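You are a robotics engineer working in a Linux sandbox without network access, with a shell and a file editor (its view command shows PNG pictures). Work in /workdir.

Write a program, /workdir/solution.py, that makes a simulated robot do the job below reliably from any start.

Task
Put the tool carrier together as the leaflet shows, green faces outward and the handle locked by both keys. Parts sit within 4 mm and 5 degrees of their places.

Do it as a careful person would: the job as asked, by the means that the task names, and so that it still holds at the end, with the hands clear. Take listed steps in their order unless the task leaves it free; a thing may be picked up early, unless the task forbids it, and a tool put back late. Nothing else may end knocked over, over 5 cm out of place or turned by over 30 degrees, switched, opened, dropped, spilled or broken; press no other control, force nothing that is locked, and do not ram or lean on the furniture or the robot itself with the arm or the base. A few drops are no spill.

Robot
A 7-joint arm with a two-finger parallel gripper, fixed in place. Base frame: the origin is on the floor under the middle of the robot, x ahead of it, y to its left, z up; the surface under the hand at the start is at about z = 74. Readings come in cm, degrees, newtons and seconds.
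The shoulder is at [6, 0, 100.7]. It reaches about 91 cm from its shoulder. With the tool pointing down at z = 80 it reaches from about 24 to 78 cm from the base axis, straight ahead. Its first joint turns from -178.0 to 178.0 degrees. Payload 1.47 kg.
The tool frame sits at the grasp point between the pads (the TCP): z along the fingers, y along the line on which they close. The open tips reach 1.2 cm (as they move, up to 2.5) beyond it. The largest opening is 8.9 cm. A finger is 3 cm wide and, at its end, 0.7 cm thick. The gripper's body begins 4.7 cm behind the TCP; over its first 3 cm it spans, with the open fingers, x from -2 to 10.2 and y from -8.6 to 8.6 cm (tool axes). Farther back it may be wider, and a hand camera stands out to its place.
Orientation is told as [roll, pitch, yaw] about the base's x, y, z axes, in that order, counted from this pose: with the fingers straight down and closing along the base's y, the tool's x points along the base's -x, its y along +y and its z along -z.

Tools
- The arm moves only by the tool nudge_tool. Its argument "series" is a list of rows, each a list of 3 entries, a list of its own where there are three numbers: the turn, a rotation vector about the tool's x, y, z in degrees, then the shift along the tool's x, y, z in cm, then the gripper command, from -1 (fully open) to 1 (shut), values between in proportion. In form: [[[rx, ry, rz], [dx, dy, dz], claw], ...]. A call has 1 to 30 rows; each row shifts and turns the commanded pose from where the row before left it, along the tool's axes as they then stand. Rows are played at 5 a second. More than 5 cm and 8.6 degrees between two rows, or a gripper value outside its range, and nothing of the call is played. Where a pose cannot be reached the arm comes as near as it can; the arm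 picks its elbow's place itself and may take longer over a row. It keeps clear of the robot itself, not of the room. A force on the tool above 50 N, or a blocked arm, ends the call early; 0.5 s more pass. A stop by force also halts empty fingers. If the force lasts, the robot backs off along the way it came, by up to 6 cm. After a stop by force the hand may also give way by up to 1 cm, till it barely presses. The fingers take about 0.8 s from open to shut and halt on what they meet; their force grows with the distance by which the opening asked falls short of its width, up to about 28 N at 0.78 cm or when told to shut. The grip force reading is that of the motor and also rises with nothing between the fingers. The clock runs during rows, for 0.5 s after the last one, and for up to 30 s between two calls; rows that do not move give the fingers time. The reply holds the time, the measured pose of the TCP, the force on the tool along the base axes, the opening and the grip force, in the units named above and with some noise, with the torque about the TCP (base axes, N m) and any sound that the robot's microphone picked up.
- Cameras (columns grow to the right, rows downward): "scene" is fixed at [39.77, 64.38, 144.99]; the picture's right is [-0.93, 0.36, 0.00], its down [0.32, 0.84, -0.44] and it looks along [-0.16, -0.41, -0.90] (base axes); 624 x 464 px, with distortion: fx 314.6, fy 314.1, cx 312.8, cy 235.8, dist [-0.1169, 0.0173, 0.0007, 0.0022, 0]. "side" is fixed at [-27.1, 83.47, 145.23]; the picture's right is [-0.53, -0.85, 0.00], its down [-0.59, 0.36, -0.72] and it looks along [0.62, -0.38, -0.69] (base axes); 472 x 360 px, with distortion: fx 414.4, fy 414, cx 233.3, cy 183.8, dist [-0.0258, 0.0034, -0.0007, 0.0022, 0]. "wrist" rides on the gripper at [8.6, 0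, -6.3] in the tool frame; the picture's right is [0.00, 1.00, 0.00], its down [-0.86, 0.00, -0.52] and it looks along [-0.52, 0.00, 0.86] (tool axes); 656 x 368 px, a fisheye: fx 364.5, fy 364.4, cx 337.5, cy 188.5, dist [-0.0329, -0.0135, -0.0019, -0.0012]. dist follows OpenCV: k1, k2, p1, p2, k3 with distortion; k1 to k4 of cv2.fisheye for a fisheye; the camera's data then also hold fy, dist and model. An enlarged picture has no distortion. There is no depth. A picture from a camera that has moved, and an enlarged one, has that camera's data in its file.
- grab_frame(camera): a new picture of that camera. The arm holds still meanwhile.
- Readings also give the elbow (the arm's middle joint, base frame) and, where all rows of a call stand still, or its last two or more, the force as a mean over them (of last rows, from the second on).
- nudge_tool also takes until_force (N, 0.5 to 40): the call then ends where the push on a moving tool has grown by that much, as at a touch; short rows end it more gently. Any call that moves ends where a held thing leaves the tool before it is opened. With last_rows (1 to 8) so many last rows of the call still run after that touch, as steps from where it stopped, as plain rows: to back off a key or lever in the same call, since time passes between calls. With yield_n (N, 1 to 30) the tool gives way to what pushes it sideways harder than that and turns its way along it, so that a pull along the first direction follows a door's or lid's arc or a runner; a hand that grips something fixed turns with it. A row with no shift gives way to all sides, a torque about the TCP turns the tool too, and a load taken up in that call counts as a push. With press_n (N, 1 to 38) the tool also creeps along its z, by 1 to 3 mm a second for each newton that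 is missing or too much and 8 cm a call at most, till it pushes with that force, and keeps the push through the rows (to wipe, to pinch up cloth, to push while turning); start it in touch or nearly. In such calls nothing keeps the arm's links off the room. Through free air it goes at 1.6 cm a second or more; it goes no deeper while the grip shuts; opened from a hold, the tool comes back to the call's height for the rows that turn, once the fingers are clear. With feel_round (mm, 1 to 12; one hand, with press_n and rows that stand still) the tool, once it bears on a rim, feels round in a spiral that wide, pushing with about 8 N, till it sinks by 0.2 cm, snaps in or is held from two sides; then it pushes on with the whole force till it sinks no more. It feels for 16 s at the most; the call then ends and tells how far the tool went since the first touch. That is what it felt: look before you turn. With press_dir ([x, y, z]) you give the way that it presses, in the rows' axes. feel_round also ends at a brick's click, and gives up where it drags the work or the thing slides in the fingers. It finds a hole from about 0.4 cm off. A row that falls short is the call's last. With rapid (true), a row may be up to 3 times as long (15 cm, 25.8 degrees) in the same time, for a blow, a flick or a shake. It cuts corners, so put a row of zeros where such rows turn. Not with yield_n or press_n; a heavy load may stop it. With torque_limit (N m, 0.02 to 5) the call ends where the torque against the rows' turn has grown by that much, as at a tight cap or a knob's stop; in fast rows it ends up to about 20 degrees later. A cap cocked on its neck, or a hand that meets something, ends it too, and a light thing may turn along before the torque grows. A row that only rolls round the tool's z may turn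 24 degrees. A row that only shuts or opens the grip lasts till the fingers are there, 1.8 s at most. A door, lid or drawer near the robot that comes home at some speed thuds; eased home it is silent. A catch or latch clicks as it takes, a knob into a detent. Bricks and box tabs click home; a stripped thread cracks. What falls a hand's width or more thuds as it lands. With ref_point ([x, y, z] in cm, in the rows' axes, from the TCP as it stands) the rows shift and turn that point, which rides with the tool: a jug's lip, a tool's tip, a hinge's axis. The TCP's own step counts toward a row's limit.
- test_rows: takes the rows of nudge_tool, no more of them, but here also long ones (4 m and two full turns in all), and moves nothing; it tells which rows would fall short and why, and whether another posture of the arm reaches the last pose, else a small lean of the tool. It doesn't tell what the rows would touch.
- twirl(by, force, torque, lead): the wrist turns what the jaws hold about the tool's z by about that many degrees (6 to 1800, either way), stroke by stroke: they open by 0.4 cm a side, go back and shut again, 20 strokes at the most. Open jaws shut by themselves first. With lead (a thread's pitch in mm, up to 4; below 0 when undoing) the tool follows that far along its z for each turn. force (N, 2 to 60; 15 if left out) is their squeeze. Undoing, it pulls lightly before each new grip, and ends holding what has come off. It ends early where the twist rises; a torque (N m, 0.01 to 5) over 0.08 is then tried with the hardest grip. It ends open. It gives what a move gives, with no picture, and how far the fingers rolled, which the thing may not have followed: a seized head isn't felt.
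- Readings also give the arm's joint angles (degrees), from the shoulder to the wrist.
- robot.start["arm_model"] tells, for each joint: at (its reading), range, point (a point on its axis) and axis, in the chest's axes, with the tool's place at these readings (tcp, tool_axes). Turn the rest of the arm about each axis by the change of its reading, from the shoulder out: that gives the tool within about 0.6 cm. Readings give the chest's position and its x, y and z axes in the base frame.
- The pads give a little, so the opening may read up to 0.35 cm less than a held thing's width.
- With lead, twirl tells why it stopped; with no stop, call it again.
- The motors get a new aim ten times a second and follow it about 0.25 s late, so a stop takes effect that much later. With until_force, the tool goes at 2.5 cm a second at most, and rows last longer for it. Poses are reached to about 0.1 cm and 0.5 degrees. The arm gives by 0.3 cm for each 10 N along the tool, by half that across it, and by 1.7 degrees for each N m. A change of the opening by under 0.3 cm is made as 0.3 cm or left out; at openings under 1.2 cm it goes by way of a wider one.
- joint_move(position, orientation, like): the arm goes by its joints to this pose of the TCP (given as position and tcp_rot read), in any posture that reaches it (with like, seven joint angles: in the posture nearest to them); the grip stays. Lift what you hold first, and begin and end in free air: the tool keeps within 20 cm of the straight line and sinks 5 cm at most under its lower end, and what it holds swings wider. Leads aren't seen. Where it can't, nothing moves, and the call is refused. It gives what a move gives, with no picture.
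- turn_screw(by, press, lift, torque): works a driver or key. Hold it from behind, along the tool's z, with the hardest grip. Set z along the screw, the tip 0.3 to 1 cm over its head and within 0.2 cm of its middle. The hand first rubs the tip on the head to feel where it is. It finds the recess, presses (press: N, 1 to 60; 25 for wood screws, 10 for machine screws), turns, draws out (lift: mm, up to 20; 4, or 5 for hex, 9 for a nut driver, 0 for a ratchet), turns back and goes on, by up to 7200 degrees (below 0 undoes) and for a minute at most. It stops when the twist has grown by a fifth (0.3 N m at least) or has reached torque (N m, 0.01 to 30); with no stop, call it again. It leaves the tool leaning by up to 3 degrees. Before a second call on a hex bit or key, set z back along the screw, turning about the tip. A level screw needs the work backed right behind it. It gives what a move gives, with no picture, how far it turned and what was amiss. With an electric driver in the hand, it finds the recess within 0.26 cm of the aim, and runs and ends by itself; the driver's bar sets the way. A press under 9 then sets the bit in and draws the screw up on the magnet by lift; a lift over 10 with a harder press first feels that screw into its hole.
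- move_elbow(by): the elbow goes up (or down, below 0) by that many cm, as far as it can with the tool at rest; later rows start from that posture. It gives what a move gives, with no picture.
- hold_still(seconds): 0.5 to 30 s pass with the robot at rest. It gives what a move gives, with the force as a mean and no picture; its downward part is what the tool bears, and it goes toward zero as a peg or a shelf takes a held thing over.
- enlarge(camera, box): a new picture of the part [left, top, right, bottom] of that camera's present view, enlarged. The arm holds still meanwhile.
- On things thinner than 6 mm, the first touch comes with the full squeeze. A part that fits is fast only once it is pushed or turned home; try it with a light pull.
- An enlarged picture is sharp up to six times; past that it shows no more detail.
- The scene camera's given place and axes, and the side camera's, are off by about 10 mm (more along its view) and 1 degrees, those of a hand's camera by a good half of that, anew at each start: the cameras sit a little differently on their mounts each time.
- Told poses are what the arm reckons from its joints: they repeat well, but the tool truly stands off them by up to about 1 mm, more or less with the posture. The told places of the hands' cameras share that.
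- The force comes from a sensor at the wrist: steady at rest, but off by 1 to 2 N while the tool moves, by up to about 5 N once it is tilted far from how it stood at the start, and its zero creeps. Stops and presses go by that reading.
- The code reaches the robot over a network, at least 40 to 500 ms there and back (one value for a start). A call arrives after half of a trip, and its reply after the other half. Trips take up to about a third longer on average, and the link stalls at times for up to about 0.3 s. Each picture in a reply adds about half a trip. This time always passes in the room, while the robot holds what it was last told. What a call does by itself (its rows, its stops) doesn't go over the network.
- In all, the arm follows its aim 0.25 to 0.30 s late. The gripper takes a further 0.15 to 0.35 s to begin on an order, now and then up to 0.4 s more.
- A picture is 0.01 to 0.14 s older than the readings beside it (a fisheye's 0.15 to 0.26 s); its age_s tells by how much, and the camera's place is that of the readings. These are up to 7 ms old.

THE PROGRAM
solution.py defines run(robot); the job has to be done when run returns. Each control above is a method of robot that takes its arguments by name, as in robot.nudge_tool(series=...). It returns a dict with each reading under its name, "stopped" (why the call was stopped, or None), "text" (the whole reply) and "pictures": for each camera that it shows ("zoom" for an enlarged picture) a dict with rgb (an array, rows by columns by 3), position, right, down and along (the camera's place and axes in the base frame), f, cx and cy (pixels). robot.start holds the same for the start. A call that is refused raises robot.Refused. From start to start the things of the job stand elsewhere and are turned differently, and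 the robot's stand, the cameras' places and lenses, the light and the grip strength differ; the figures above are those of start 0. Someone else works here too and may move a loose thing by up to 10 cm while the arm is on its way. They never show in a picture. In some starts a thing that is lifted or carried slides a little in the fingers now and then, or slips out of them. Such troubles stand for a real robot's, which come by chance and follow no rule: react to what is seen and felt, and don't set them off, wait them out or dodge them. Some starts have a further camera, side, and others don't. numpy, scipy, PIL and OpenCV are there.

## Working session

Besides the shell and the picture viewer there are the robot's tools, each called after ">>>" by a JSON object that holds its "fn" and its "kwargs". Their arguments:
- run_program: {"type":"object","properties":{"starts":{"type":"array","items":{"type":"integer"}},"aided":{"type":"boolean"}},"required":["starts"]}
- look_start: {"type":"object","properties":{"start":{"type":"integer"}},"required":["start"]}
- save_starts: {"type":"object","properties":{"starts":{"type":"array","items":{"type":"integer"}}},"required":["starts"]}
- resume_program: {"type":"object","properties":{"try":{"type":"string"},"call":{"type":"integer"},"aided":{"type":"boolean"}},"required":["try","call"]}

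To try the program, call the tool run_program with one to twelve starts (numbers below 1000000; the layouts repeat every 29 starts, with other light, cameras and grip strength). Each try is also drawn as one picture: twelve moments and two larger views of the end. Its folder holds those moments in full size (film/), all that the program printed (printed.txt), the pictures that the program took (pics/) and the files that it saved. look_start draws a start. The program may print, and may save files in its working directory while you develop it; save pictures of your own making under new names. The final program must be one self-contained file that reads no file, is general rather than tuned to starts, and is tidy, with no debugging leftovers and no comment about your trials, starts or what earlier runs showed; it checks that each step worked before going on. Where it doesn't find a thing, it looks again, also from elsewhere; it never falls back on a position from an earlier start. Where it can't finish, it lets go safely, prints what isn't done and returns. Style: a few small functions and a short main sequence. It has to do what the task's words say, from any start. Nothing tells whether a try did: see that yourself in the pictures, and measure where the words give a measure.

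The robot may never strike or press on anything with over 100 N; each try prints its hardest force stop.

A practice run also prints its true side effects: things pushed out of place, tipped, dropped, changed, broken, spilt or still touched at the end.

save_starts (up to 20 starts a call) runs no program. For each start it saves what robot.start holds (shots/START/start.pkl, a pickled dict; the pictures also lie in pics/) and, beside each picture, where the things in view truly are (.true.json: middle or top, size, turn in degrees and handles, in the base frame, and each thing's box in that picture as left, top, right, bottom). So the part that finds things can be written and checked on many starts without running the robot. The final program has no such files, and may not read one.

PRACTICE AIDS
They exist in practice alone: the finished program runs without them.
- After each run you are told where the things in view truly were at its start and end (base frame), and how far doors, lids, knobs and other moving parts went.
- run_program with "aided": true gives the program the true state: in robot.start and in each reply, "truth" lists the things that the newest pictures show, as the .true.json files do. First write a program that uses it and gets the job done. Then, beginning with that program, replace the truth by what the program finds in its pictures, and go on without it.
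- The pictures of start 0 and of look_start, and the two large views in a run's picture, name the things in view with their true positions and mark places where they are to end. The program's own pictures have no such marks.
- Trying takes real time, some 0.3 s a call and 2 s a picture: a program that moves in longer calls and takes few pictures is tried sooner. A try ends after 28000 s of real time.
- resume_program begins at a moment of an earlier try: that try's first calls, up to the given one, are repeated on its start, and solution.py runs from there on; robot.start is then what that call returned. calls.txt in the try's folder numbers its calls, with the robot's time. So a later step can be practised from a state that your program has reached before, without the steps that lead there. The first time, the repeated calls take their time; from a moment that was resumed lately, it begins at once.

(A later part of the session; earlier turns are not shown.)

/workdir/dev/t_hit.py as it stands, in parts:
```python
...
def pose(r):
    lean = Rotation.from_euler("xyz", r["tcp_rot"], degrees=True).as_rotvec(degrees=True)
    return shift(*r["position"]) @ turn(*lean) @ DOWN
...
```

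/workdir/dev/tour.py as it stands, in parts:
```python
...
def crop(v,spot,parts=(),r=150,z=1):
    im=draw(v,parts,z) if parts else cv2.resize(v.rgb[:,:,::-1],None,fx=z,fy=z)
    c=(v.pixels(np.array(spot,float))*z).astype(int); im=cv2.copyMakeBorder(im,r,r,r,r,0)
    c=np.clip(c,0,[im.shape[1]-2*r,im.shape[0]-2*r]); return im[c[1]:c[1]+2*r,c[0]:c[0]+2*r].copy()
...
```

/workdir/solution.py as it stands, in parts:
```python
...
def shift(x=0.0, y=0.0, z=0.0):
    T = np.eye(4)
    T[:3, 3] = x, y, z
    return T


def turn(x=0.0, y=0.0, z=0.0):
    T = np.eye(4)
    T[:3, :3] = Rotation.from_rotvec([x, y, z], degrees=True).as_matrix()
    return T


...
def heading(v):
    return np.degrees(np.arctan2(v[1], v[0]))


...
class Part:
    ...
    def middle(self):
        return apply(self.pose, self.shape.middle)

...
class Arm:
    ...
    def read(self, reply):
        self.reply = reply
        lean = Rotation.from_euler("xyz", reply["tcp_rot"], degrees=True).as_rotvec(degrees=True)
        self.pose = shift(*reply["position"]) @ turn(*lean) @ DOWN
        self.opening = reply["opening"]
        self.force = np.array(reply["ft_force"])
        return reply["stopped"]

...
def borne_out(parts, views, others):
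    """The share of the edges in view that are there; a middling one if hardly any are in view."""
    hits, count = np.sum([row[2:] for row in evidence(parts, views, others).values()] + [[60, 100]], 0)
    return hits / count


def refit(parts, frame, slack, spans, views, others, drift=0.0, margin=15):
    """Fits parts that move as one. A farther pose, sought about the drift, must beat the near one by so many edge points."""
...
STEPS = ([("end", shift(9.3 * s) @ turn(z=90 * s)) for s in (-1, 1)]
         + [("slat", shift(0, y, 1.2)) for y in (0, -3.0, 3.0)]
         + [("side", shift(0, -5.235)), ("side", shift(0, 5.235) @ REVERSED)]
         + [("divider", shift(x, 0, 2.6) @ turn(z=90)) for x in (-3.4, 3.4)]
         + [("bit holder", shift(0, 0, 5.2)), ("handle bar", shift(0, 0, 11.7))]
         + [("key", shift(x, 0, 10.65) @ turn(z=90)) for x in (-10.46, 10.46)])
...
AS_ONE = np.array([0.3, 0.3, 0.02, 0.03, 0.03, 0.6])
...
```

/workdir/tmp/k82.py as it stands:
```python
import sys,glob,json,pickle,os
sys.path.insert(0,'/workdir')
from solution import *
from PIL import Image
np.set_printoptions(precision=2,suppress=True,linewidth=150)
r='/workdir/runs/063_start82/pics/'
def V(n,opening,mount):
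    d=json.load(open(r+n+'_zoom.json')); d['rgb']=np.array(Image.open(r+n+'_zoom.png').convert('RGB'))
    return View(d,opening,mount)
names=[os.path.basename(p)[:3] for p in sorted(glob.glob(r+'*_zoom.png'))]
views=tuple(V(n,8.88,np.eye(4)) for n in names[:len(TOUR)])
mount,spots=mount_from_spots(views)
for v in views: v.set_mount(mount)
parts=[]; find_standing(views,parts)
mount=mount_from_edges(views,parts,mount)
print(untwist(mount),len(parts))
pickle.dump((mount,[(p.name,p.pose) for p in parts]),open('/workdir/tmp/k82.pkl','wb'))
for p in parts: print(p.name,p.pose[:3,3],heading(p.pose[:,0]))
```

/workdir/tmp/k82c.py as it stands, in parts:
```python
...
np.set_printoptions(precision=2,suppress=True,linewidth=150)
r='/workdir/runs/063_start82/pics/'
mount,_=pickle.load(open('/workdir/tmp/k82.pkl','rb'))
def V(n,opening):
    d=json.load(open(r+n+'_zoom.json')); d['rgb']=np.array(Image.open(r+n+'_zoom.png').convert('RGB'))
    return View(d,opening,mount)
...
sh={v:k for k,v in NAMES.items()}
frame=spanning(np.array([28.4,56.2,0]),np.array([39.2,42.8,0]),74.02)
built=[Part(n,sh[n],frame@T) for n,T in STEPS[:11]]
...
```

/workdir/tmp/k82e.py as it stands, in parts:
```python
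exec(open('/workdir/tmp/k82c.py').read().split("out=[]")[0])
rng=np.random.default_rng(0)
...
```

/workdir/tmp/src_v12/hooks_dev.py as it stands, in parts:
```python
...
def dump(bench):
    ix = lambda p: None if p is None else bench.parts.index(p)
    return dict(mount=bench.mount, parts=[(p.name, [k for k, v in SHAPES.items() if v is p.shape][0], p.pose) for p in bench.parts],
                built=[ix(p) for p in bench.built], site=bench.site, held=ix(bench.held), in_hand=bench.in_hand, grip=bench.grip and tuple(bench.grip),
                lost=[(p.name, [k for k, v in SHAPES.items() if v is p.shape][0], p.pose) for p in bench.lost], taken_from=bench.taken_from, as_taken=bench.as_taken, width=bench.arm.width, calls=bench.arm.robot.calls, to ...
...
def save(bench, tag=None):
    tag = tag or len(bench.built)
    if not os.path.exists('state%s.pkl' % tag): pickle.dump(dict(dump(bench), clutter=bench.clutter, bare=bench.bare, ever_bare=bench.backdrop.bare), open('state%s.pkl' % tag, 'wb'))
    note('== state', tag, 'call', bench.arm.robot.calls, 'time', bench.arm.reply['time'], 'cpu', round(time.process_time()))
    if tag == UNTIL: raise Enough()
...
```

>>> {"fn": "run_program", "kwargs": {"starts": [88,89,90,91,92]}}

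```text
start 88: the program ran to its end; ended at 2268 s after 909 calls; force stops 0; side effects: none; picture: runs/066_start88/film.png
truly, at the start (base frame, cm): carrier end middle [54.0, 8.3, 81.5], turned -97.0 degrees; carrier end middle [64.9, -11.1, 81.5], turned 151.0 degrees; floor slat middle [50.4, -26.5, 74.7], turned 1.0 degrees; floor slat middle [47.1, -37.1, 74.7], turned -167.0 degrees; floor slat middle [49.0, -12.3, 74.7], turned -12.0 degrees; carrier side middle [57.1, 24.3, 77.2], turned 3.0 degrees; carrier divider middle [38.7, 7.4, 76.4], turned 0.0 degrees; handle key middle [38.7, -1.4, 77.3], turned 0.0 degrees; carrier side middle [55.0, 30.0, 77.2], turned -177.0 degrees; carrier divider middle [43.5, 7.3, 76.4], turned 0.0 degrees; handle key middle [43.5, -1.5, 77.3], turned 0.0 degrees; bit holder middle [60.4, 2.3, 74.8], turned 171.0 degrees; handle bar middle [54.0, 18.4, 75.1], turned -6.0 degrees; walnut rail middle [46.7, -44.5, 74.9], turned -1.0 degrees; walnut rail middle [46.7, -52.5, 74.9], turned 1.0 degrees; walnut rail middle [62.7, -52.5, 74.9], turned -89.0 degrees
truly, at the end (base frame, cm): carrier end middle [57.2, -11.7, 81.5], turned -132.0 degrees; carrier end middle [45.6, -24.5, 81.5], turned 48.0 degrees; floor slat middle [53.5, -20.0, 75.9], turned -132.0 degrees; floor slat middle [49.1, -16.0, 75.9], turned -132.0 degrees; floor slat middle [51.3, -18.0, 75.9], turned 48.0 degrees; carrier side middle [55.3, -21.6, 77.2], turned 48.0 degrees; carrier divider middle [53.7, -15.6, 78.5], turned 48.0 degrees; handle key middle [58.5, -10.3, 87.5], turned 48.0 degrees; carrier side middle [47.5, -14.6, 77.2], turned -132.0 degrees; carrier divider middle [49.1, -20.6, 78.5], turned -132.0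 degrees; handle key middle [44.3, -25.8, 87.5], turned -132.0 degrees; bit holder middle [51.4, -18.1, 80.0], turned -132.0 degrees; handle bar middle [51.4, -18.1, 86.8], turned 48.0 degrees; slotted stand middle [41.1, 5.0, 74.9], turned -90.0 degrees; walnut rail middle [46.7, -44.5, 74.9], turned -1.0 degrees; soccer ball middle [81.9, -34.0, 84.2], turned -105.0 degrees
Step 1: the end slipped out of the fingers.
Step 1: the end was not found.
Step 7: the side slipped out of the fingers.
Step 7: the side slipped out of the fingers.
Step 10: the bit holder is not where it was.
Step 11: the handle bar slipped out of the fingers.
Step 11: the handle bar has slid in the fingers.
The tool carrier is together and its handle is locked.

start 89: the program ran to its end; ended at 1096 s after 439 calls; force stops 0; side effects: none; picture: runs/066_start89/film.png
truly, at the start (base frame, cm): carrier end middle [52.5, 21.4, 81.5], turned -120.0 degrees; carrier end middle [46.7, -13.6, 81.5], turned -169.0 degrees; floor slat middle [34.5, -9.8, 74.7], turned 37.0 degrees; floor slat middle [50.0, 6.2, 74.7], turned 86.0 degrees; floor slat middle [43.6, -25.1, 74.7], turned 7.0 degrees; carrier side middle [41.1, 30.9, 77.2], turned -9.0 degrees; carrier divider middle [34.0, 10.4, 76.4], turned 5.0 degrees; handle key middle [34.8, 1.6, 77.3], turned 5.0 degrees; carrier side middle [46.4, 39.3, 77.2], turned -164.0 degrees; carrier divider middle [38.7, 10.8, 76.4], turned 5.0 degrees; handle key middle [39.6, 2.0, 77.3], turned 5.0 degrees; bit holder middle [61.5, 7.4, 74.8], turned 78.0 degrees; handle bar middle [42.6, 46.1, 75.1], turned 177.0 degrees; slotted stand middle [36.6, 8.2, 74.9], turned -85.0 degrees
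truly, at the end (base frame, cm): carrier end middle [58.7, -9.8, 81.5], turned -129.0 degrees; carrier end middle [47.7, -23.1, 81.5], turned 51.0 degrees; floor slat middle [55.6, -18.4, 75.9], turned 50.0 degrees; floor slat middle [53.3, -16.5, 75.9], turned -130.0 degrees; floor slat middle [50.9, -14.6, 75.9], turned -130.0 degrees; carrier side middle [49.2, -13.2, 77.2], turned -129.0 degrees; carrier divider middle [55.3, -13.8, 78.5], turned 51.0 degrees; handle key middle [46.6, -24.5, 87.5], turned -129.0 degrees; carrier side middle [57.3, -19.8, 77.2], turned 51.0 degrees; carrier divider middle [51.1, -19.1, 78.5], turned -129.0 degrees; handle key middle [59.9, -8.3, 87.5], turned 51.0 degrees; bit holder middle [53.2, -16.4, 80.0], turned 51.0 degrees; handle bar middle [53.2, -16.4, 86.8], turned -130.0 degrees; soccer ball middle [71.5, -28.2, 84.2], turned -82.0 degrees; walnut rail middle [41.7, -34.5, 74.9], turned -1.0 degrees; walnut rail middle [57.7, -42.5, 74.9], turned -89.0 degrees
truly, parts that move: third grey pliers jaw turns from 0 (shut) to 28 (open) degrees: 13.1 at the start, 13.1 to 13.1 on the way, 13.1 at the end
The tool carrier is together and its handle is locked.

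start 90: the program ran to its end; ended at 1938 s after 727 calls; force stops 0; side effects: none; picture: runs/066_start90/film.png
truly, at the start (base frame, cm): carrier end middle [56.7, 12.1, 81.5], turned -83.0 degrees; carrier end middle [58.3, -25.5, 81.5], turned -164.0 degrees; floor slat middle [38.8, -10.8, 74.7], turned -26.0 degrees; floor slat middle [41.5, -21.7, 74.7], turned -12.0 degrees; floor slat middle [39.0, -34.6, 74.7], turned 26.0 degrees; carrier side middle [49.7, 22.6, 77.2], turned 9.0 degrees; carrier divider middle [37.4, 12.6, 76.4], turned -2.0 degrees; handle key middle [37.1, 3.8, 77.3], turned -2.0 degrees; carrier side middle [43.5, 28.1, 77.2], turned -178.0 degrees; carrier divider middle [42.2, 12.5, 76.4], turned -2.0 degrees; handle key middle [41.9, 3.7, 77.3], turned -2.0 degrees; bit holder middle [58.9, 0.1, 74.8], turned -143.0 degrees; handle bar middle [47.9, 35.5, 75.1], turned 4.0 degrees; slotted stand middle [39.7, 10.2, 74.9], turned -92.0 degrees; carrier leaflet middle [77.1, 3.0, 87.3], turned -95.0 degrees
truly, at the end (base frame, cm): carrier end middle [43.5, -23.9, 81.5], turned 93.0 degrees; carrier end middle [42.6, -6.7, 81.5], turned -87.0 degrees; floor slat middle [43.2, -15.3, 75.9], turned -87.0 degrees; floor slat middle [46.2, -15.1, 75.9], turned 93.0 degrees; floor slat middle [40.1, -15.4, 75.9], turned 93.0 degrees; carrier side middle [37.8, -15.6, 77.2], turned -87.0 degrees; carrier divider middle [43.2, -18.7, 78.5], turned -87.0 degrees; handle key middle [43.6, -25.7, 87.5], turned -87.0 degrees; carrier side middle [48.3, -15.0, 77.2], turned 93.0 degrees; carrier divider middle [42.9, -11.9, 78.5], turned -87.0 degrees; handle key middle [42.5, -4.8, 87.5], turned -87.0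 degrees; bit holder middle [43.0, -15.2, 80.0], turned -87.0 degrees; handle bar middle [43.1, -15.2, 86.8], turned -87.0 degrees; slotted stand middle [39.7, 10.2, 74.9], turned -92.0 degrees; walnut rail middle [41.7, -44.5, 74.9], turned -1.0 degrees; carrier leaflet middle [77.1, 3.0, 87.3], turned -95.0 degrees
Step 1: not all parts were found.
Step 4: the slat is not where it was.
Step 6: the side did not go in.
The tool carrier is together and its handle is locked.

start 91: the program ran to its end; ended at 1179 s after 437 calls; force stops 0; side effects: none; picture: runs/066_start91/film.png
truly, at the start (base frame, cm): carrier end middle [55.7, 26.3, 81.5], turned -74.0 degrees; carrier end middle [57.9, -8.9, 81.5], turned 159.0 degrees; floor slat middle [40.6, 3.3, 74.7], turned -17.0 degrees; floor slat middle [38.8, -6.5, 74.7], turned -7.0 degrees; floor slat middle [43.6, -17.0, 74.7], turned -22.0 degrees; carrier side middle [46.1, 36.9, 77.2], turned -2.0 degrees; carrier divider middle [35.2, 27.3, 76.4], turned 3.0 degrees; handle key middle [35.7, 18.5, 77.3], turned 3.0 degrees; carrier side middle [42.2, 42.2, 77.2], turned -178.0 degrees; carrier divider middle [40.0, 27.6, 76.4], turned 3.0 degrees; handle key middle [40.5, 18.8, 77.3], turned 3.0 degrees; bit holder middle [54.1, 14.9, 74.8], turned -69.0 degrees; handle bar middle [52.2, 51.0, 75.1], turned 0.0 degrees; slotted stand middle [37.7, 25.1, 74.9], turned -87.0 degrees; carrier leaflet middle [76.6, 15.9, 87.3], turned -84.0 degrees
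truly, at the end (base frame, cm): carrier end middle [60.3, -9.9, 81.5], turned -129.0 degrees; carrier end middle [49.5, -23.4, 81.5], turned 52.0 degrees; floor slat middle [55.0, -16.7, 75.9], turned 51.0 degrees; floor slat middle [52.6, -14.8, 75.9], turned 51.0 degrees; floor slat middle [57.3, -18.6, 75.9], turned 51.0 degrees; carrier side middle [59.0, -19.9, 77.2], turned 51.0 degrees; carrier divider middle [52.8, -19.3, 78.5], turned -128.0 degrees; handle key middle [48.4, -24.8, 87.5], turned -128.0 degrees; carrier side middle [50.8, -13.4, 77.2], turned -129.0 degrees; carrier divider middle [57.0, -14.0, 78.5], turned 52.0 degrees; handle key middle [61.5, -8.5, 87.5], turned -128.0 degrees; bit holder middle [54.9, -16.7, 80.0], turned -129.0 degrees; handle bar middle [54.9, -16.7, 86.8], turned 51.0 degrees; walnut rail middle [41.7, -29.5, 74.9], turned -1.0 degrees; walnut rail middle [57.7, -37.5, 74.9], turned -89.0 degrees; walnut rail middle [41.7, -37.5, 74.9], turned 1.0 degrees
The tool carrier is together and its handle is locked.

start 92: the program ran to its end; ended at 2631 s after 1001 calls; force stops 0; side effects: none; picture: runs/066_start92/film.png
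truly, at the start (base frame, cm): carrier end middle [30.6, 50.0, 81.5], turned -40.0 degrees; carrier end middle [56.9, 29.3, 81.5], turned -135.0 degrees; floor slat middle [54.2, 40.4, 74.7], turned -33.0 degrees; floor slat middle [39.3, 21.6, 74.7], turned 71.0 degrees; floor slat middle [52.7, 7.7, 74.7], turned -139.0 degrees; carrier side middle [24.9, 58.0, 77.2], turned 22.0 degrees; carrier divider middle [23.5, 31.7, 76.4], turned 52.0 degrees; handle key middle [30.4, 26.3, 77.3], turned 52.0 degrees; carrier side middle [10.7, 55.3, 77.2], turned -132.0 degrees; carrier divider middle [26.4, 35.5, 76.4], turned 52.0 degrees; handle key middle [33.4, 30.1, 77.3], turned 52.0 degrees; bit holder middle [42.0, 37.2, 74.8], turned -64.0 degrees; handle bar middle [15.2, 66.7, 75.1], turned 49.0 degrees; slotted stand middle [26.9, 32.1, 74.9], turned -38.0 degrees
truly, at the end (base frame, cm): carrier end middle [23.0, 61.2, 81.5], turned -46.0 degrees; carrier end middle [48.3, 3.2, 81.5], turned 93.0 degrees; floor slat middle [50.7, 15.6, 74.7], turned 84.0 degrees; floor slat middle [47.3, 11.8, 75.4], turned 85.0 degrees; floor slat middle [53.7, 15.0, 74.7], turned 84.0 degrees; carrier side middle [61.2, 37.4, 74.6], turned 141.0 degrees; carrier divider middle [23.5, 31.7, 76.4], turned 52.0 degrees; handle key middle [30.4, 26.3, 77.3], turned 52.0 degrees; carrier side middle [26.7, 48.8, 77.2], turned -173.0 degrees; carrier divider middle [26.4, 35.5, 76.4], turned 52.0 degrees; handle key middle [33.4, 30.1, 77.3], turned 52.0 degrees; bit holder middle [42.0, 37.2, 74.8], turned -64.0 degrees; handle bar middle [15.2, 66.7, 75.1], turned 49.0 degrees; slotted stand middle [26.9, 32.1, 74.9], turned -38.0 degrees; walnut rail middle [61.0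, 5.1, 74.9], turned 44.0 degrees
Step 7: the side does not sit in its place.
Step 7: the side does not sit in its place.
Step 6: the side does not sit in its place.
Step 6: the side is not where it was.
Step 2: the slat had to be pushed free.
Step 2: the slat is not where it was.
Step 2: the slat had to be pushed free.
Step 2: the slat had to be pushed free.
Step 2: the slat had to be pushed free.
Step 2: the slat had to be pushed free.
Not done: end, slat, slat, slat, side, side, divider, divider, bit holder, handle bar, key, key
```

View /workdir/runs/066_start92/film.png

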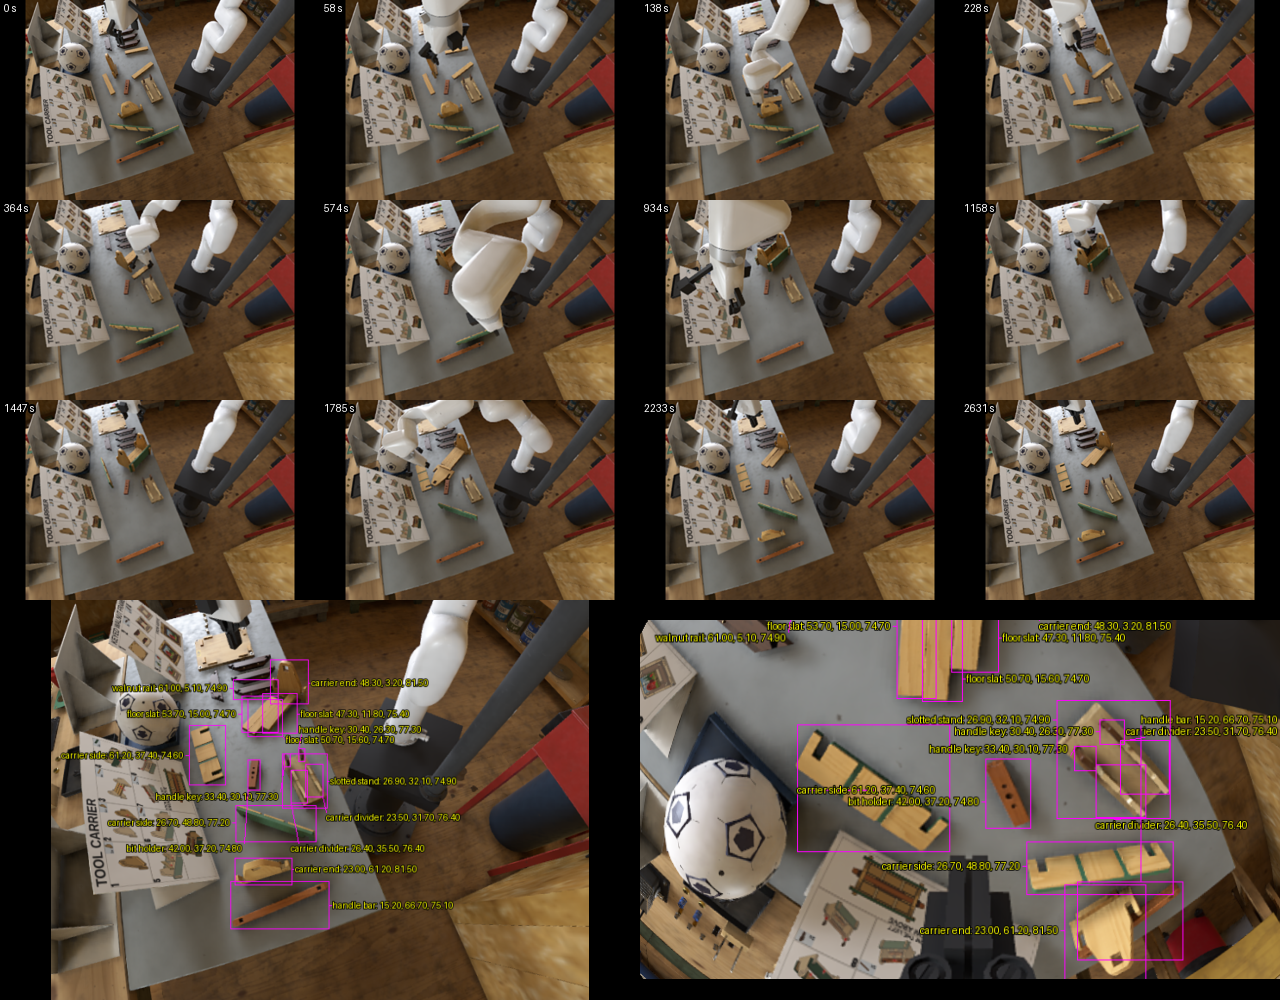

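```bash
cd /workdir && cp solution.py tmp/solution_v13_stripped.py && cat > tmp/sheet.py <<'EOF'
import glob,sys,os
from PIL import Image, ImageDraw
r='runs/'+sys.argv[1]; a,b=int(sys.argv[2]),int(sys.argv[3]); S=int(sys.argv[4]) if len(sys.argv)>4 else 320
calls=[l.split() for l in open(r+'/calls.txt')]
en=[(int(c[0]),c[1]) for c in calls if c[3]=='enlarge']
pics=sorted(glob.glob(r+'/pics/*_zoom.png'),key=lambda p:int(os.path.basename(p).split('_')[0]))
print(len(en),len(pics))
sel=[(e,p) for e,p in zip(en,pics) if a<=e[0]<=b]
n=1920//S
W=Image.new('RGB',(S*n,S*((len(sel)+n-1)//n)))
for i,(e,p) in enumerate(sel):
    m=Image.open(p).convert('RGB'); m.thumbnail((S,S)); ImageDraw.Draw(m).text((4,4),'%d %ss %s'%(*e,os.path.basename(p)[:4]),fill='yellow'); W.paste(m,(S*(i%n),S*(i//n)))
W.save('tmp/sheet.png')
EOF
python3 tmp/sheet.py 066_start92 190 330
```

```text
312 312
```

View /workdir/tmp/sheet.png

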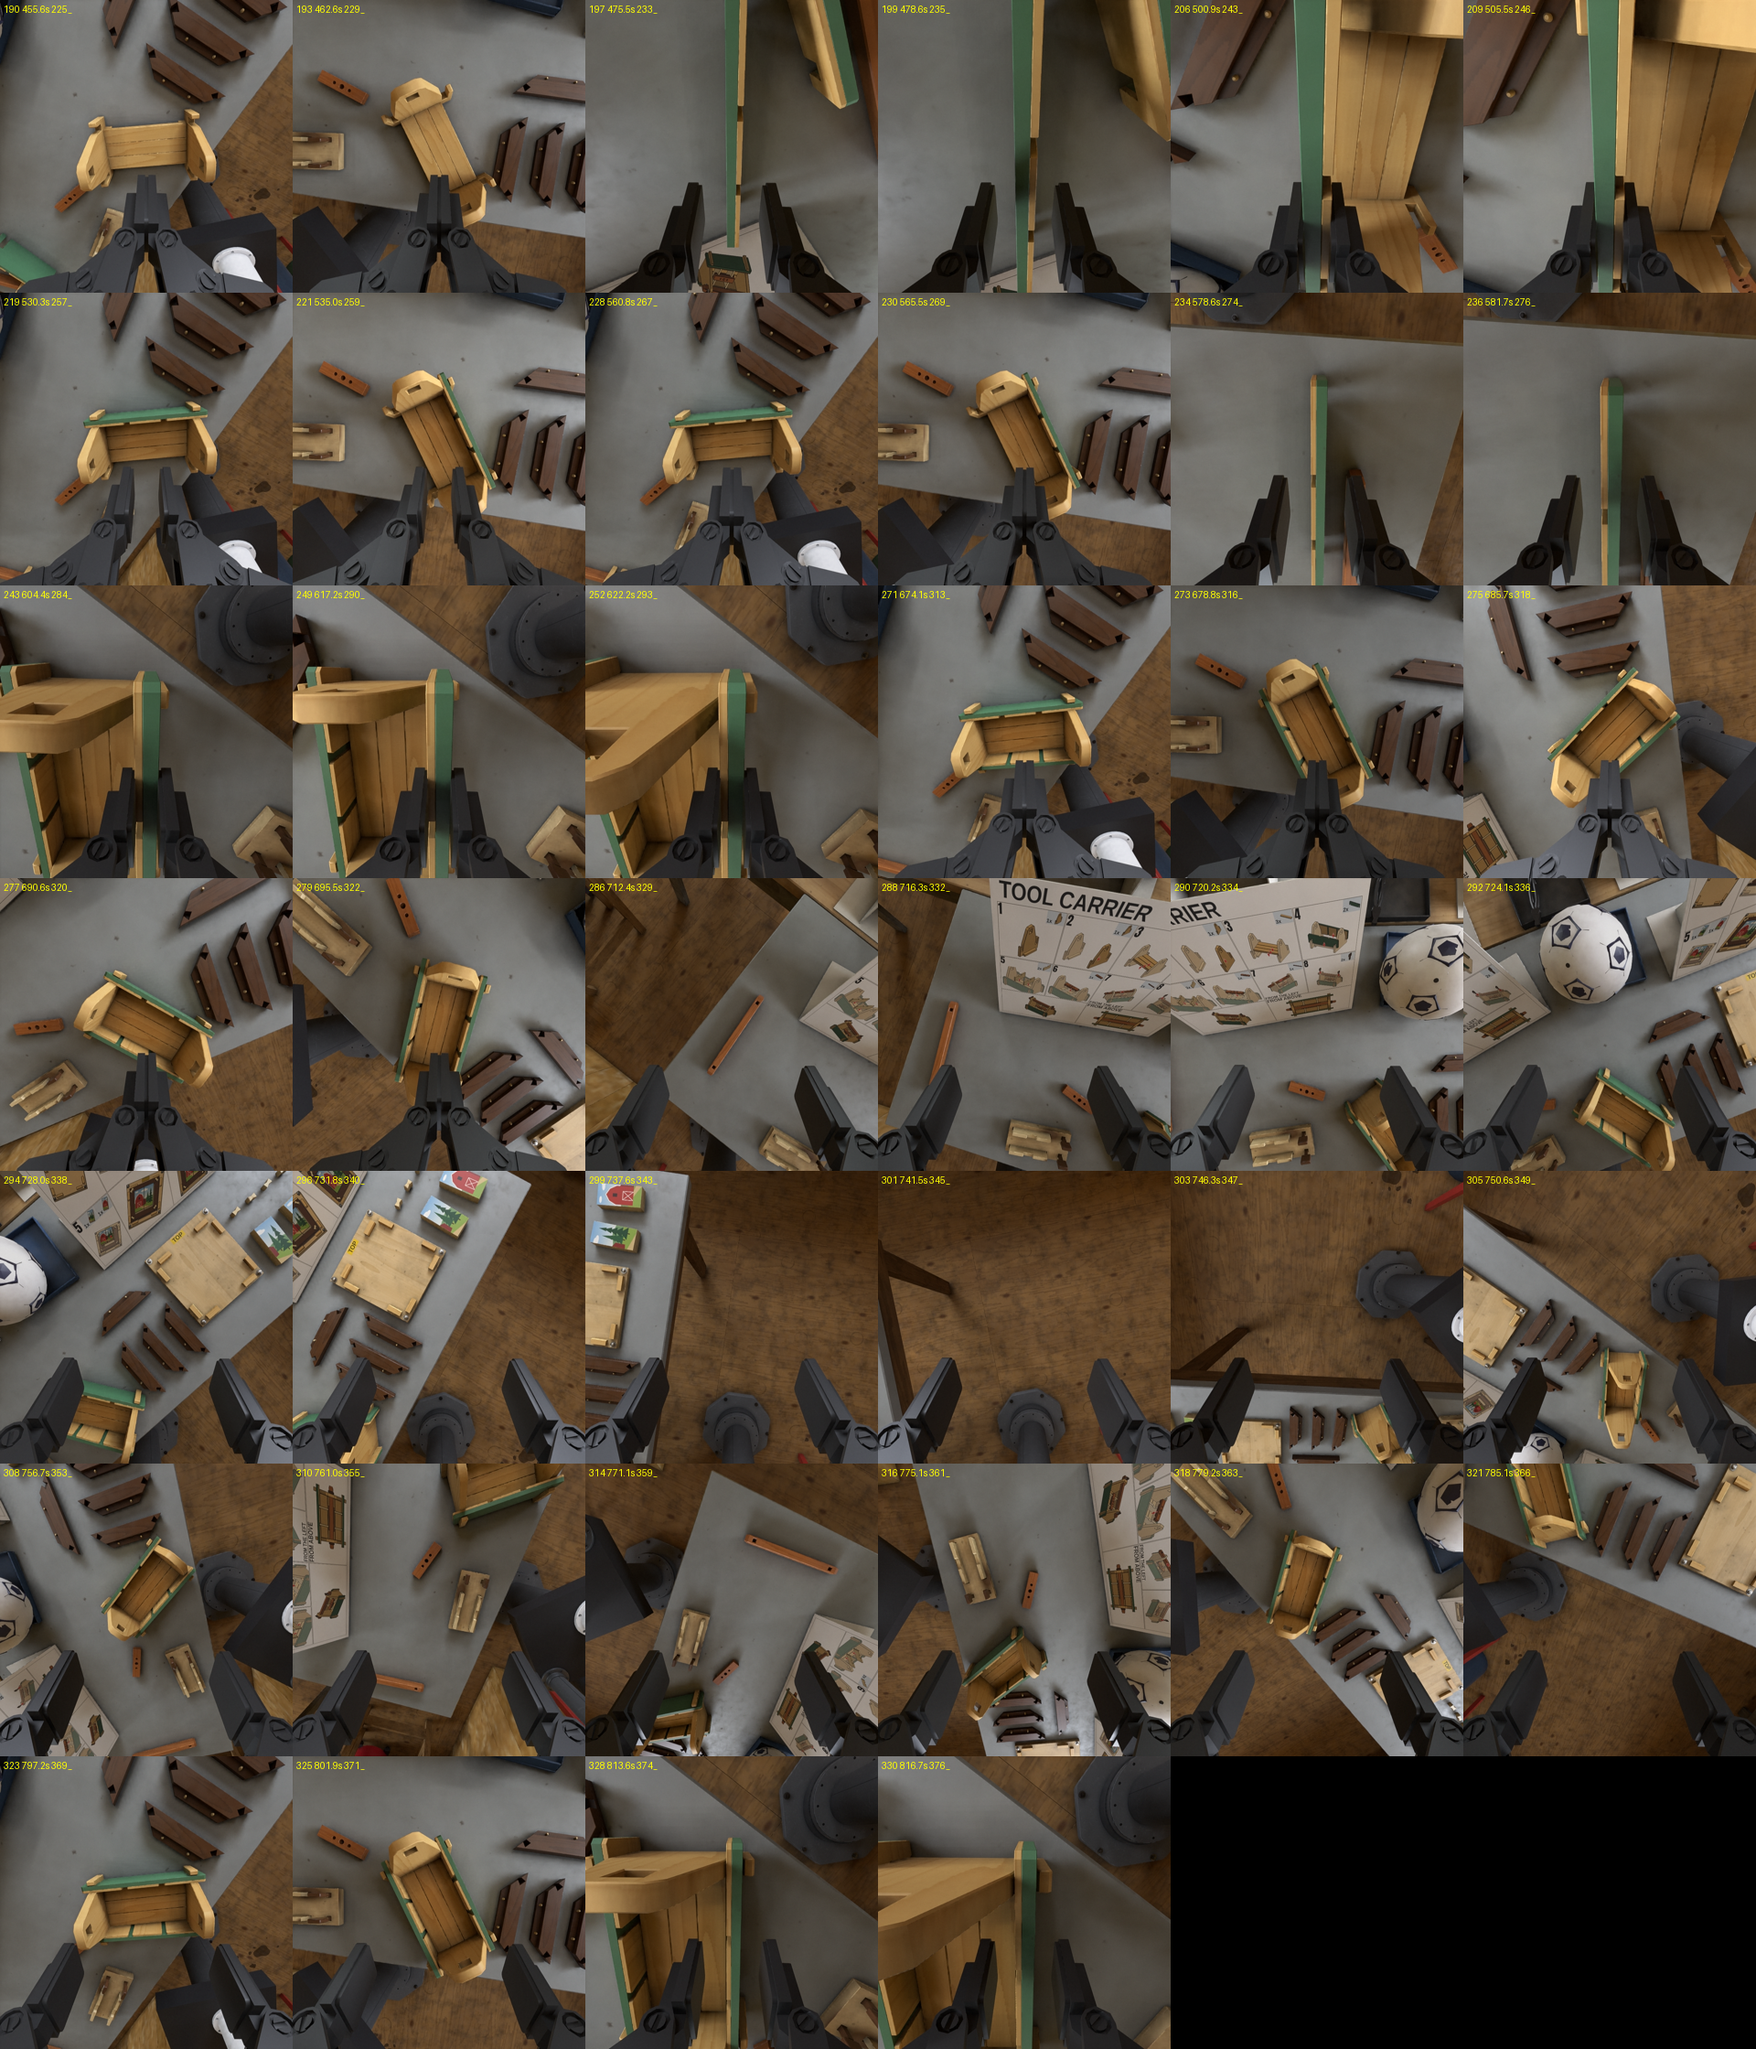

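```bash
cd /workdir && python3 - <<'EOF'
from PIL import Image, ImageDraw
r='runs/066_start92/pics/'
fs=['229','246','269','284','290','293','313','316','318','320','322','376']
W=Image.new('RGB',(500*4,500*3))
for i,f in enumerate(fs):
    m=Image.open(r+f+'_zoom.png').convert('RGB')
    if f in('229','269','313','316','318','320','322'): m=m.crop((140,140,520,520))
    m=m.resize((500,500),Image.BICUBIC); ImageDraw.Draw(m).text((4,4),f,fill='yellow'); W.paste(m,(500*(i%4),500*(i//4)))
W.save('tmp/s92.png')
EOF
sed -n '200,275p' runs/066_start92/calls.txt | awk '{printf "%s %.1f %s | ", $1,$2-p,substr($4,1,3); p=$2; if (NR%10==0) print ""}'; echo; sed -n '/^def true_end/,/^# /p;/^def do_step/,$p;/^def push_slat/,/^def true_end/p' solution.py
```

```text
200 481.3 nud | 201 1.5 nud | 202 1.7 nud | 203 7.0 nud | 204 5.9 nud | 205 3.3 nud | 206 0.2 enl | 207 1.7 nud | 208 2.7 nud | 209 0.2 enl | 
210 1.8 nud | 211 1.1 nud | 212 2.3 nud | 213 5.7 nud | 214 4.3 nud | 215 1.3 nud | 216 1.3 nud | 217 1.3 nud | 218 5.5 nud | 219 0.2 enl | 
220 4.5 nud | 221 0.2 enl | 222 5.0 nud | 223 5.1 nud | 224 4.3 nud | 225 3.3 nud | 226 2.1 nud | 227 5.8 nud | 228 0.2 enl | 229 4.5 nud | 
230 0.2 enl | 231 8.1 nud | 232 1.5 nud | 233 3.3 nud | 234 0.2 enl | 235 2.9 nud | 236 0.2 enl | 237 2.7 nud | 238 1.5 nud | 239 1.7 nud | 
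240 7.0 nud | 241 6.3 nud | 242 3.3 nud | 243 0.2 enl | 244 2.1 nud | 245 1.6 nud | 246 3.0 nud | 247 2.7 nud | 248 3.2 nud | 249 0.2 enl | 
250 2.1 nud | 251 2.7 nud | 252 0.2 enl | 253 2.1 nud | 254 1.1 nud | 255 2.0 nud | 256 5.6 nud | 257 1.7 nud | 258 5.7 nud | 259 1.7 nud | 
260 5.7 nud | 261 1.2 nud | 262 1.3 nud | 263 1.3 nud | 264 1.5 nud | 265 7.0 nud | 266 1.1 nud | 267 1.2 nud | 268 3.8 nud | 269 1.8 nud | 
270 5.9 nud | 271 0.2 enl | 272 4.5 nud | 273 0.2 enl | 274 6.7 nud | 275 0.2 enl | 
def push_slat(bench, side):
    """Pushes an outer slat in, with the shut fingers, where it leaves a side no room."""
    arm = bench.arm
    for limit in (4.56, 4.64):
        frame = carrier_frame(bench)
        edge = np.max(side * apply(inv(frame), clouds(bench.built[2:5]))[:, 1])
        if edge < limit:
            return
        inward = shift(*-1.62 * side * frame[:3, 1])
        options = [frame @ shift(0, 6.6 * side, 2.1 + tip_depth(0)) @ flip @ DOWN @ shift(x)
                   for flip in (SAME, REVERSED) for x in (0, -1, -2, -3)]
        tool = min(options, key=lambda T: strain(T, 0, bench.points(), 1.0) + strain(inward @ T, 0, clouds(bench.built[:2]), 1.0))
        bench.travel(shift(z=8) @ tool, 0)
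        bench.moved(arm.go(tool, 0.5, until_force=5))
        arm.go(inward @ tool, 0.15, until_force=5)
        bench.moved(arm.play(line(arm.pose, tool, 0.7) + line(tool, shift(z=8) @ tool)))
        survey(bench)


def true_end(bench, room, tolerance):
def true_end(bench, room, tolerance):
    """Shifts the second end until it stands square with the first and at the right distance."""
    arm, (first, second) = bench.arm, bench.built[:2]
    for _ in range(4):
        place = first.pose @ inv(STEPS[0][1]) @ STEPS[1][1] @ shift(y=-room)
        off = untwist(inv(place) @ second.pose)
        if abs(off[0]) < 1.5 * tolerance and abs(off[1]) + 0.08 * abs(off[5]) < tolerance:
            return
        grip = best_grip(second, place, bench.points(second))
        bench.travel(shift(z=5) @ second.pose @ grip.pose, grip.opening)
        bench.moved(arm.go(shift(z=1) @ second.pose @ grip.pose, 1.5))
        bench.moved(arm.go(second.pose @ grip.pose, 0.5))
        grasp(bench, second, grip)
        bench.held = None
        arm.go(shift(z=0.15) @ place @ inv(bench.in_hand), 0.1)
        arm.go(shift(z=-0.05) @ place @ inv(bench.in_hand), 0.15, until_force=3)
        on_ledges = [inv(carrier_frame(bench)) @ slat.pose for slat in bench.built[2:]]
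        bench.held, second.pose = second, place
        let_go(bench, 3)
        for slat, pose in zip(bench.built[2:], on_ledges):
            slat.pose = carrier_frame(bench) @ shift(-pose[0, 3]) @ pose
        survey(bench)
    raise Trouble("the ends do not stand square")


# Per part, above its seat: the heights of two looks, the last just clear of its guides, and the height where they have it.
def do_step(bench, step):
    """Does one step of the leaflet and checks it."""
    name = STEPS[step][0]
    if len(bench.loose(name)) < 1 + (step == 0):
        raise Trouble(f"the {name} was not found")
    if step > 1:
        clear_site(bench, name)
    if step == 2:
        true_end(bench, ROOM, 0.2)
    if step == 5:
        true_end(bench, 0.0, 0.13)
    if name == "side":
        push_slat(bench, np.sign(STEPS[step][1][1, 3]))
    {"end": stand_end, "handle bar": thread_bar}.get(name, drop_in)(bench, step)
    inspect(bench)


# How often one step may go wrong before the job is given up.
PATIENCE = 6


def assemble(bench):
    """Goes through the leaflet; whatever goes wrong, it frees the hand, takes stock anew and carries on."""
    setbacks = np.zeros(len(STEPS) + 1, int)
    while setbacks.max() < PATIENCE:
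        try:
            take_stock(bench, setbacks.sum())
            while len(bench.built) < len(STEPS):
                do_step(bench, len(bench.built))
            return
        except Exception as trouble:
            print(f"Step {len(bench.built) + 1}: {trouble}.")
            setbacks[len(bench.built)] += 1
            free_hand(bench)


def run(robot):
    bench = Bench(robot)
    assemble(bench)
    left = [name for name, _ in STEPS[len(bench.built):]]
    print("Not done: " + ", ".join(left) if left else "The tool carrier is together and its handle is locked.")
```

View /workdir/tmp/s92.png

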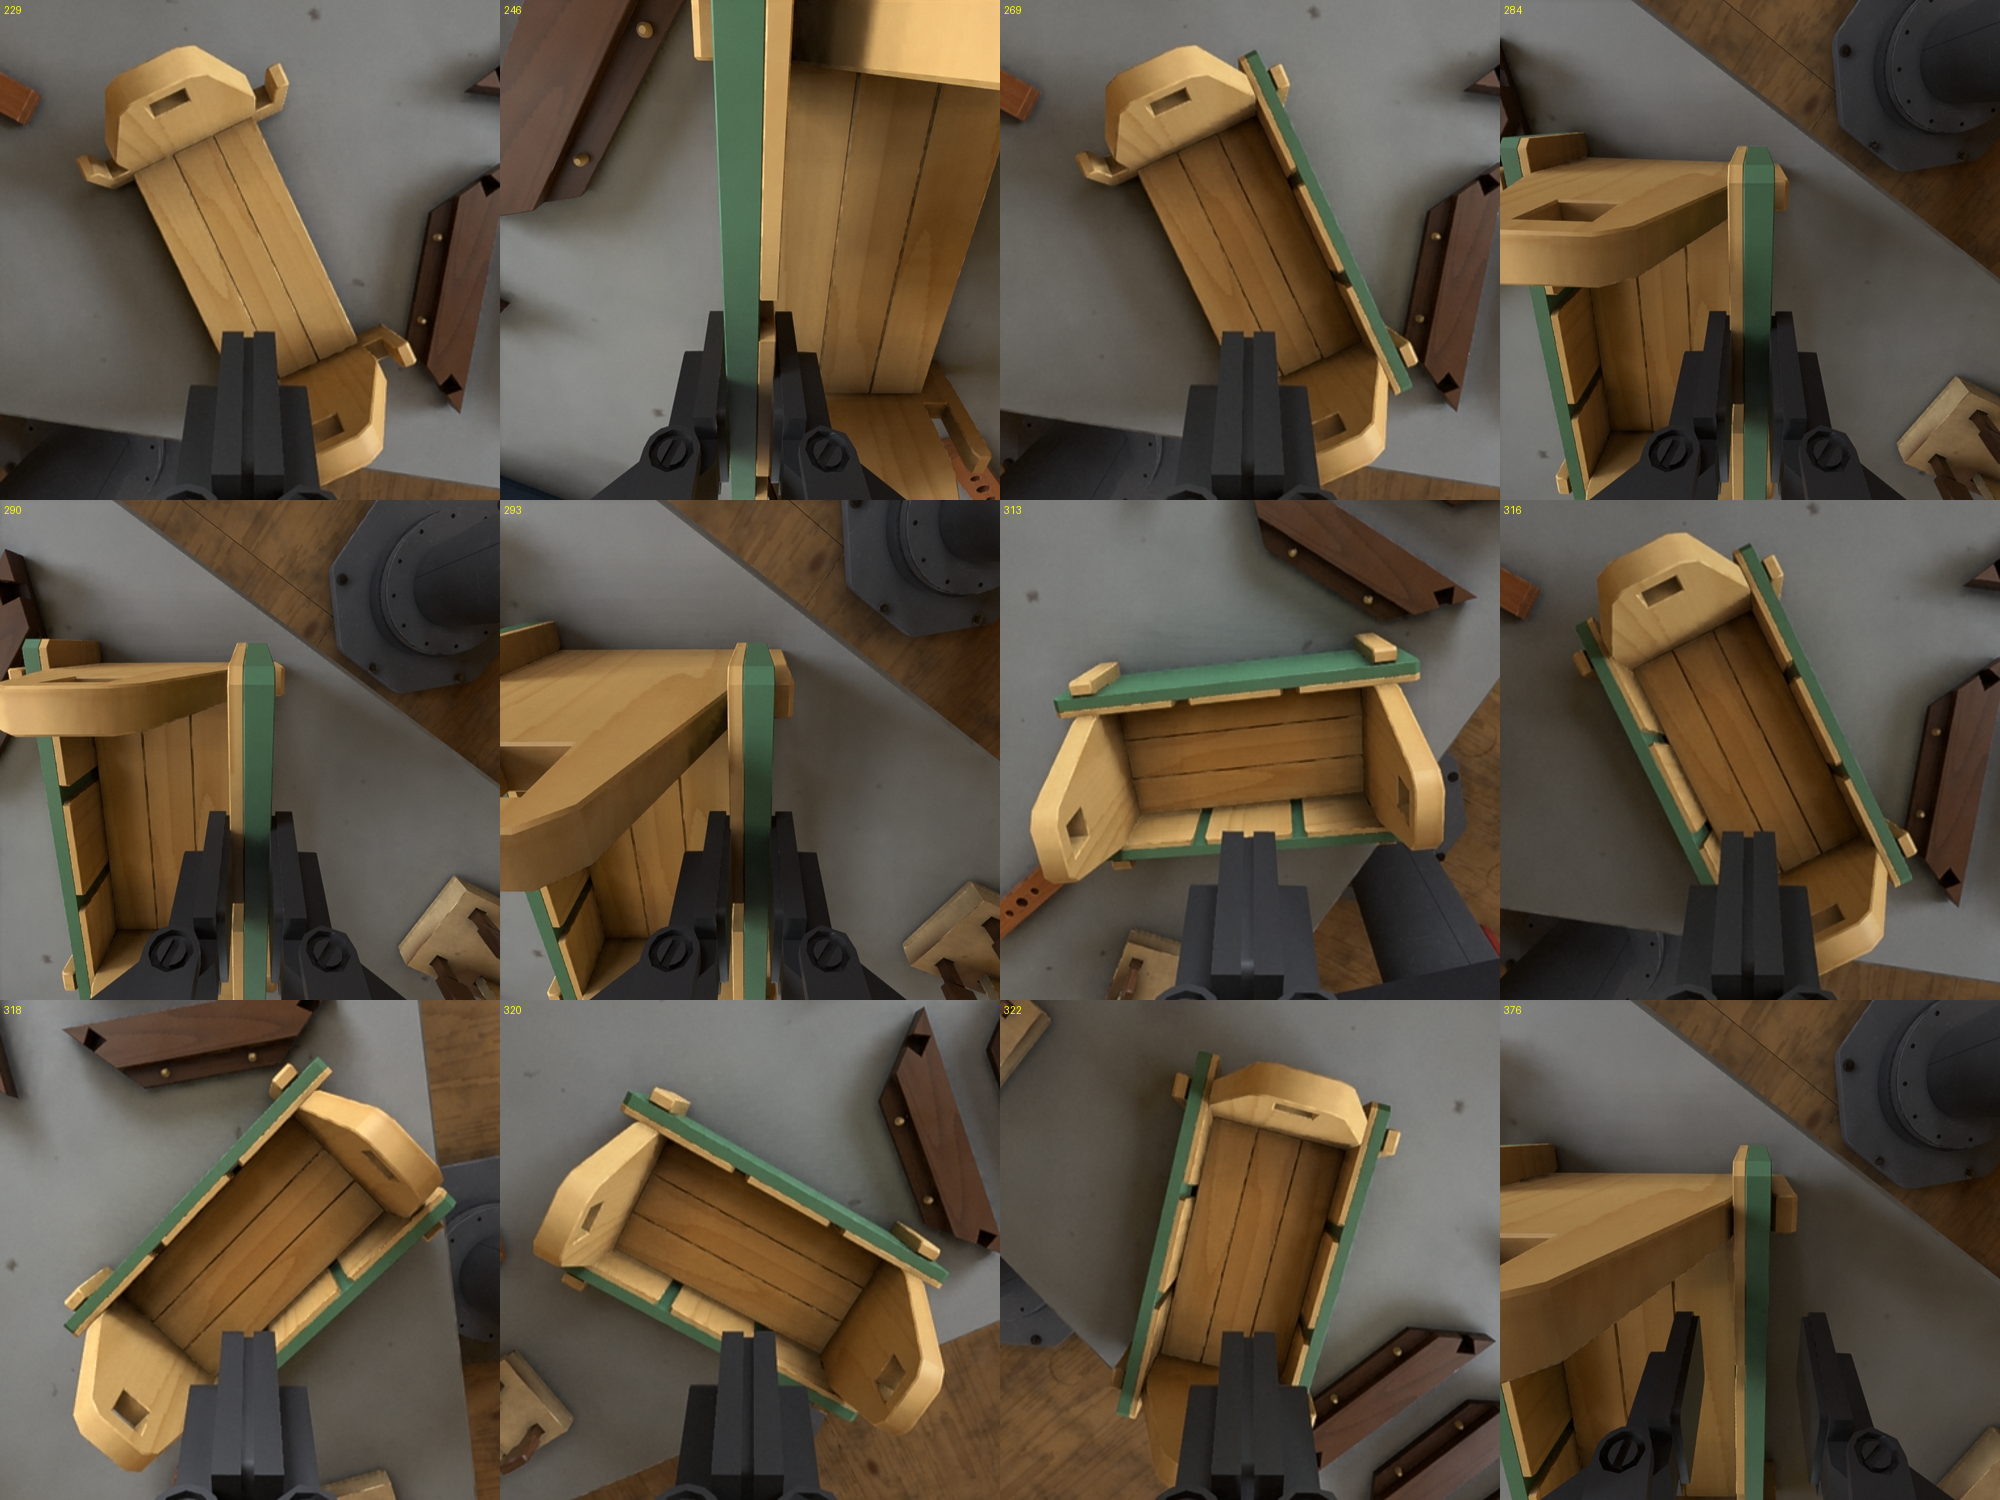

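```bash
cd /workdir && sed -e 's/063_start82/066_start92/; s/k82.pkl/k92.pkl/; s/sorted(glob.glob(r+.\*_zoom.png.))/sorted(p for p in glob.glob(r+"*_zoom.png") if len(os.path.basename(p))==12)/' tmp/k82.py > tmp/k92.py && python3 tmp/k92.py | head -3; grep -n "^END\|^SIDE\|^SLAT" -A7 solution.py | head -50
cat > tmp/s92.py <<'EOF'
exec(open('/workdir/tmp/k82c.py').read().split("frame=spanning")[0].replace('063_start82','066_start92').replace('k82.pkl','k92.pkl'))
views=[V('225',0),V('229',0)]
parts=[]
best=None
spot=[v.pose[:3,3]+v.pose[:3,2]*(79-v.pose[2,3])/v.pose[2,2] for v in views]; print(spot)
c=np.mean(spot,0)
for h in range(0,180,8):
    frame=shift(c[0],c[1],74.02)@turn(z=h)
    built=[Part(n,sh[n],frame@T) for n,T in STEPS[:5]]
    refit(built,frame,AS_ONE,[2.4,2.4,0,0,0,5],views,built,margin=0)
    s=borne_out(built,views,built)
    if best is None or s>best[0]: best=(s,h,built)
print(best[:2]); built=best[2]
pickle.dump([p.pose for p in built],open('/workdir/tmp/b92.pkl','wb'))
for p in built: print(p.name,p.middle(),heading(p.pose[:,0]))
EOF
time python3 tmp/s92.py
```

```text
[ 0.02 -0.1  -0.55  0.14 -0.06 -0.43] 14
side [10.76 55.33 73.98] -131.7391434221172
side [24.92 58.02 73.99] 21.766499523866173
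183:END = Shape((WOOD, [block(-6.8, 6.8, -0.7, 0.7, 0, 3.2), block(-4.55, 4.55, 0.7, 2.1, 0, 1.2),
184-                    slab(even([(4.6, 3.2), (4.6, 6.4), (4.3, 7.85), (3.11, 11.5)]), -0.7, 0.7),
185-                    slab(even([(2.26, 14.1), (2.19, 14.3), (1.45, 15)]), -0.7, 0.7)]
186-             + pair(slab([(1.1, 11.5), (3.11, 11.5), (2.26, 14.1), (1.1, 14.1)], -0.7, 0.7))
187-             + pair(slab([(5.87, 3.2), (6.8, 3.2), (6.8, 6.2), (6.6, 6.4), (6.07, 6.4), (5.87, 6.2)], -0.7, 0.7))),
188-            bevel=0.08)
189:SLAT = Shape((WOOD, [block(-8.54, 8.54, -1.5, 1.5, 0, 1.4)]))
190:SIDE = Shape((GREEN, side_layer(-0.6, 0.2, [block(-8.57, 8.57, -0.6, 0.2, 0, 6.4)])),
191-             (WOOD, side_layer(0.2, 0.6, [slab(even([(2.97, 0), (2.97, 6.23), (2.8, 6.4)]), 0.2, 0.6)]
192-                               + pair(slab([(3.83, 0), (3.83, 6.23), (4, 6.4), (8.57, 6.4), (8.57, 0)], 0.2, 0.6)))),
193-             bevel=0.04)
194-DIVIDER = Shape((WOOD, [block(-5, 5, -0.4, 0.4, 0, 3.2)]
195-                 + pair(slab([(1.24, 3.2), (1.24, 3.65), (1.39, 3.8), (5, 3.8), (5, 3.2)], -0.4, 0.4))), bevel=0.04)
196-HOLDER = Shape((RED, [block(-5, 5, -1.2, 1.2, 0.6, 1.6), block(-2.95, 2.95, -1.2, 1.2, 0, 0.6)]
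197-                + pair(block(3.86, 5, -1.2, 1.2, 0, 0.6))), bevel=0.04)
[array([50.65, 14.87, 79.  ]), array([50.59, 15.07, 79.  ])]
(np.float64(0.8568254826771158), 80)
end [48.82  6.59 81.5 ] -10.983967606070076
end [52.1  23.48 81.5 ] 169.0160323939299
slat [50.46 15.04 75.9 ] 79.01603303199853
slat [53.4  14.46 75.9 ] 79.01603303199853
slat [47.51 15.61 75.9 ] 79.01603303199853
real	0m8.573s
user	0m14.674s
sys	0m0.132s
```

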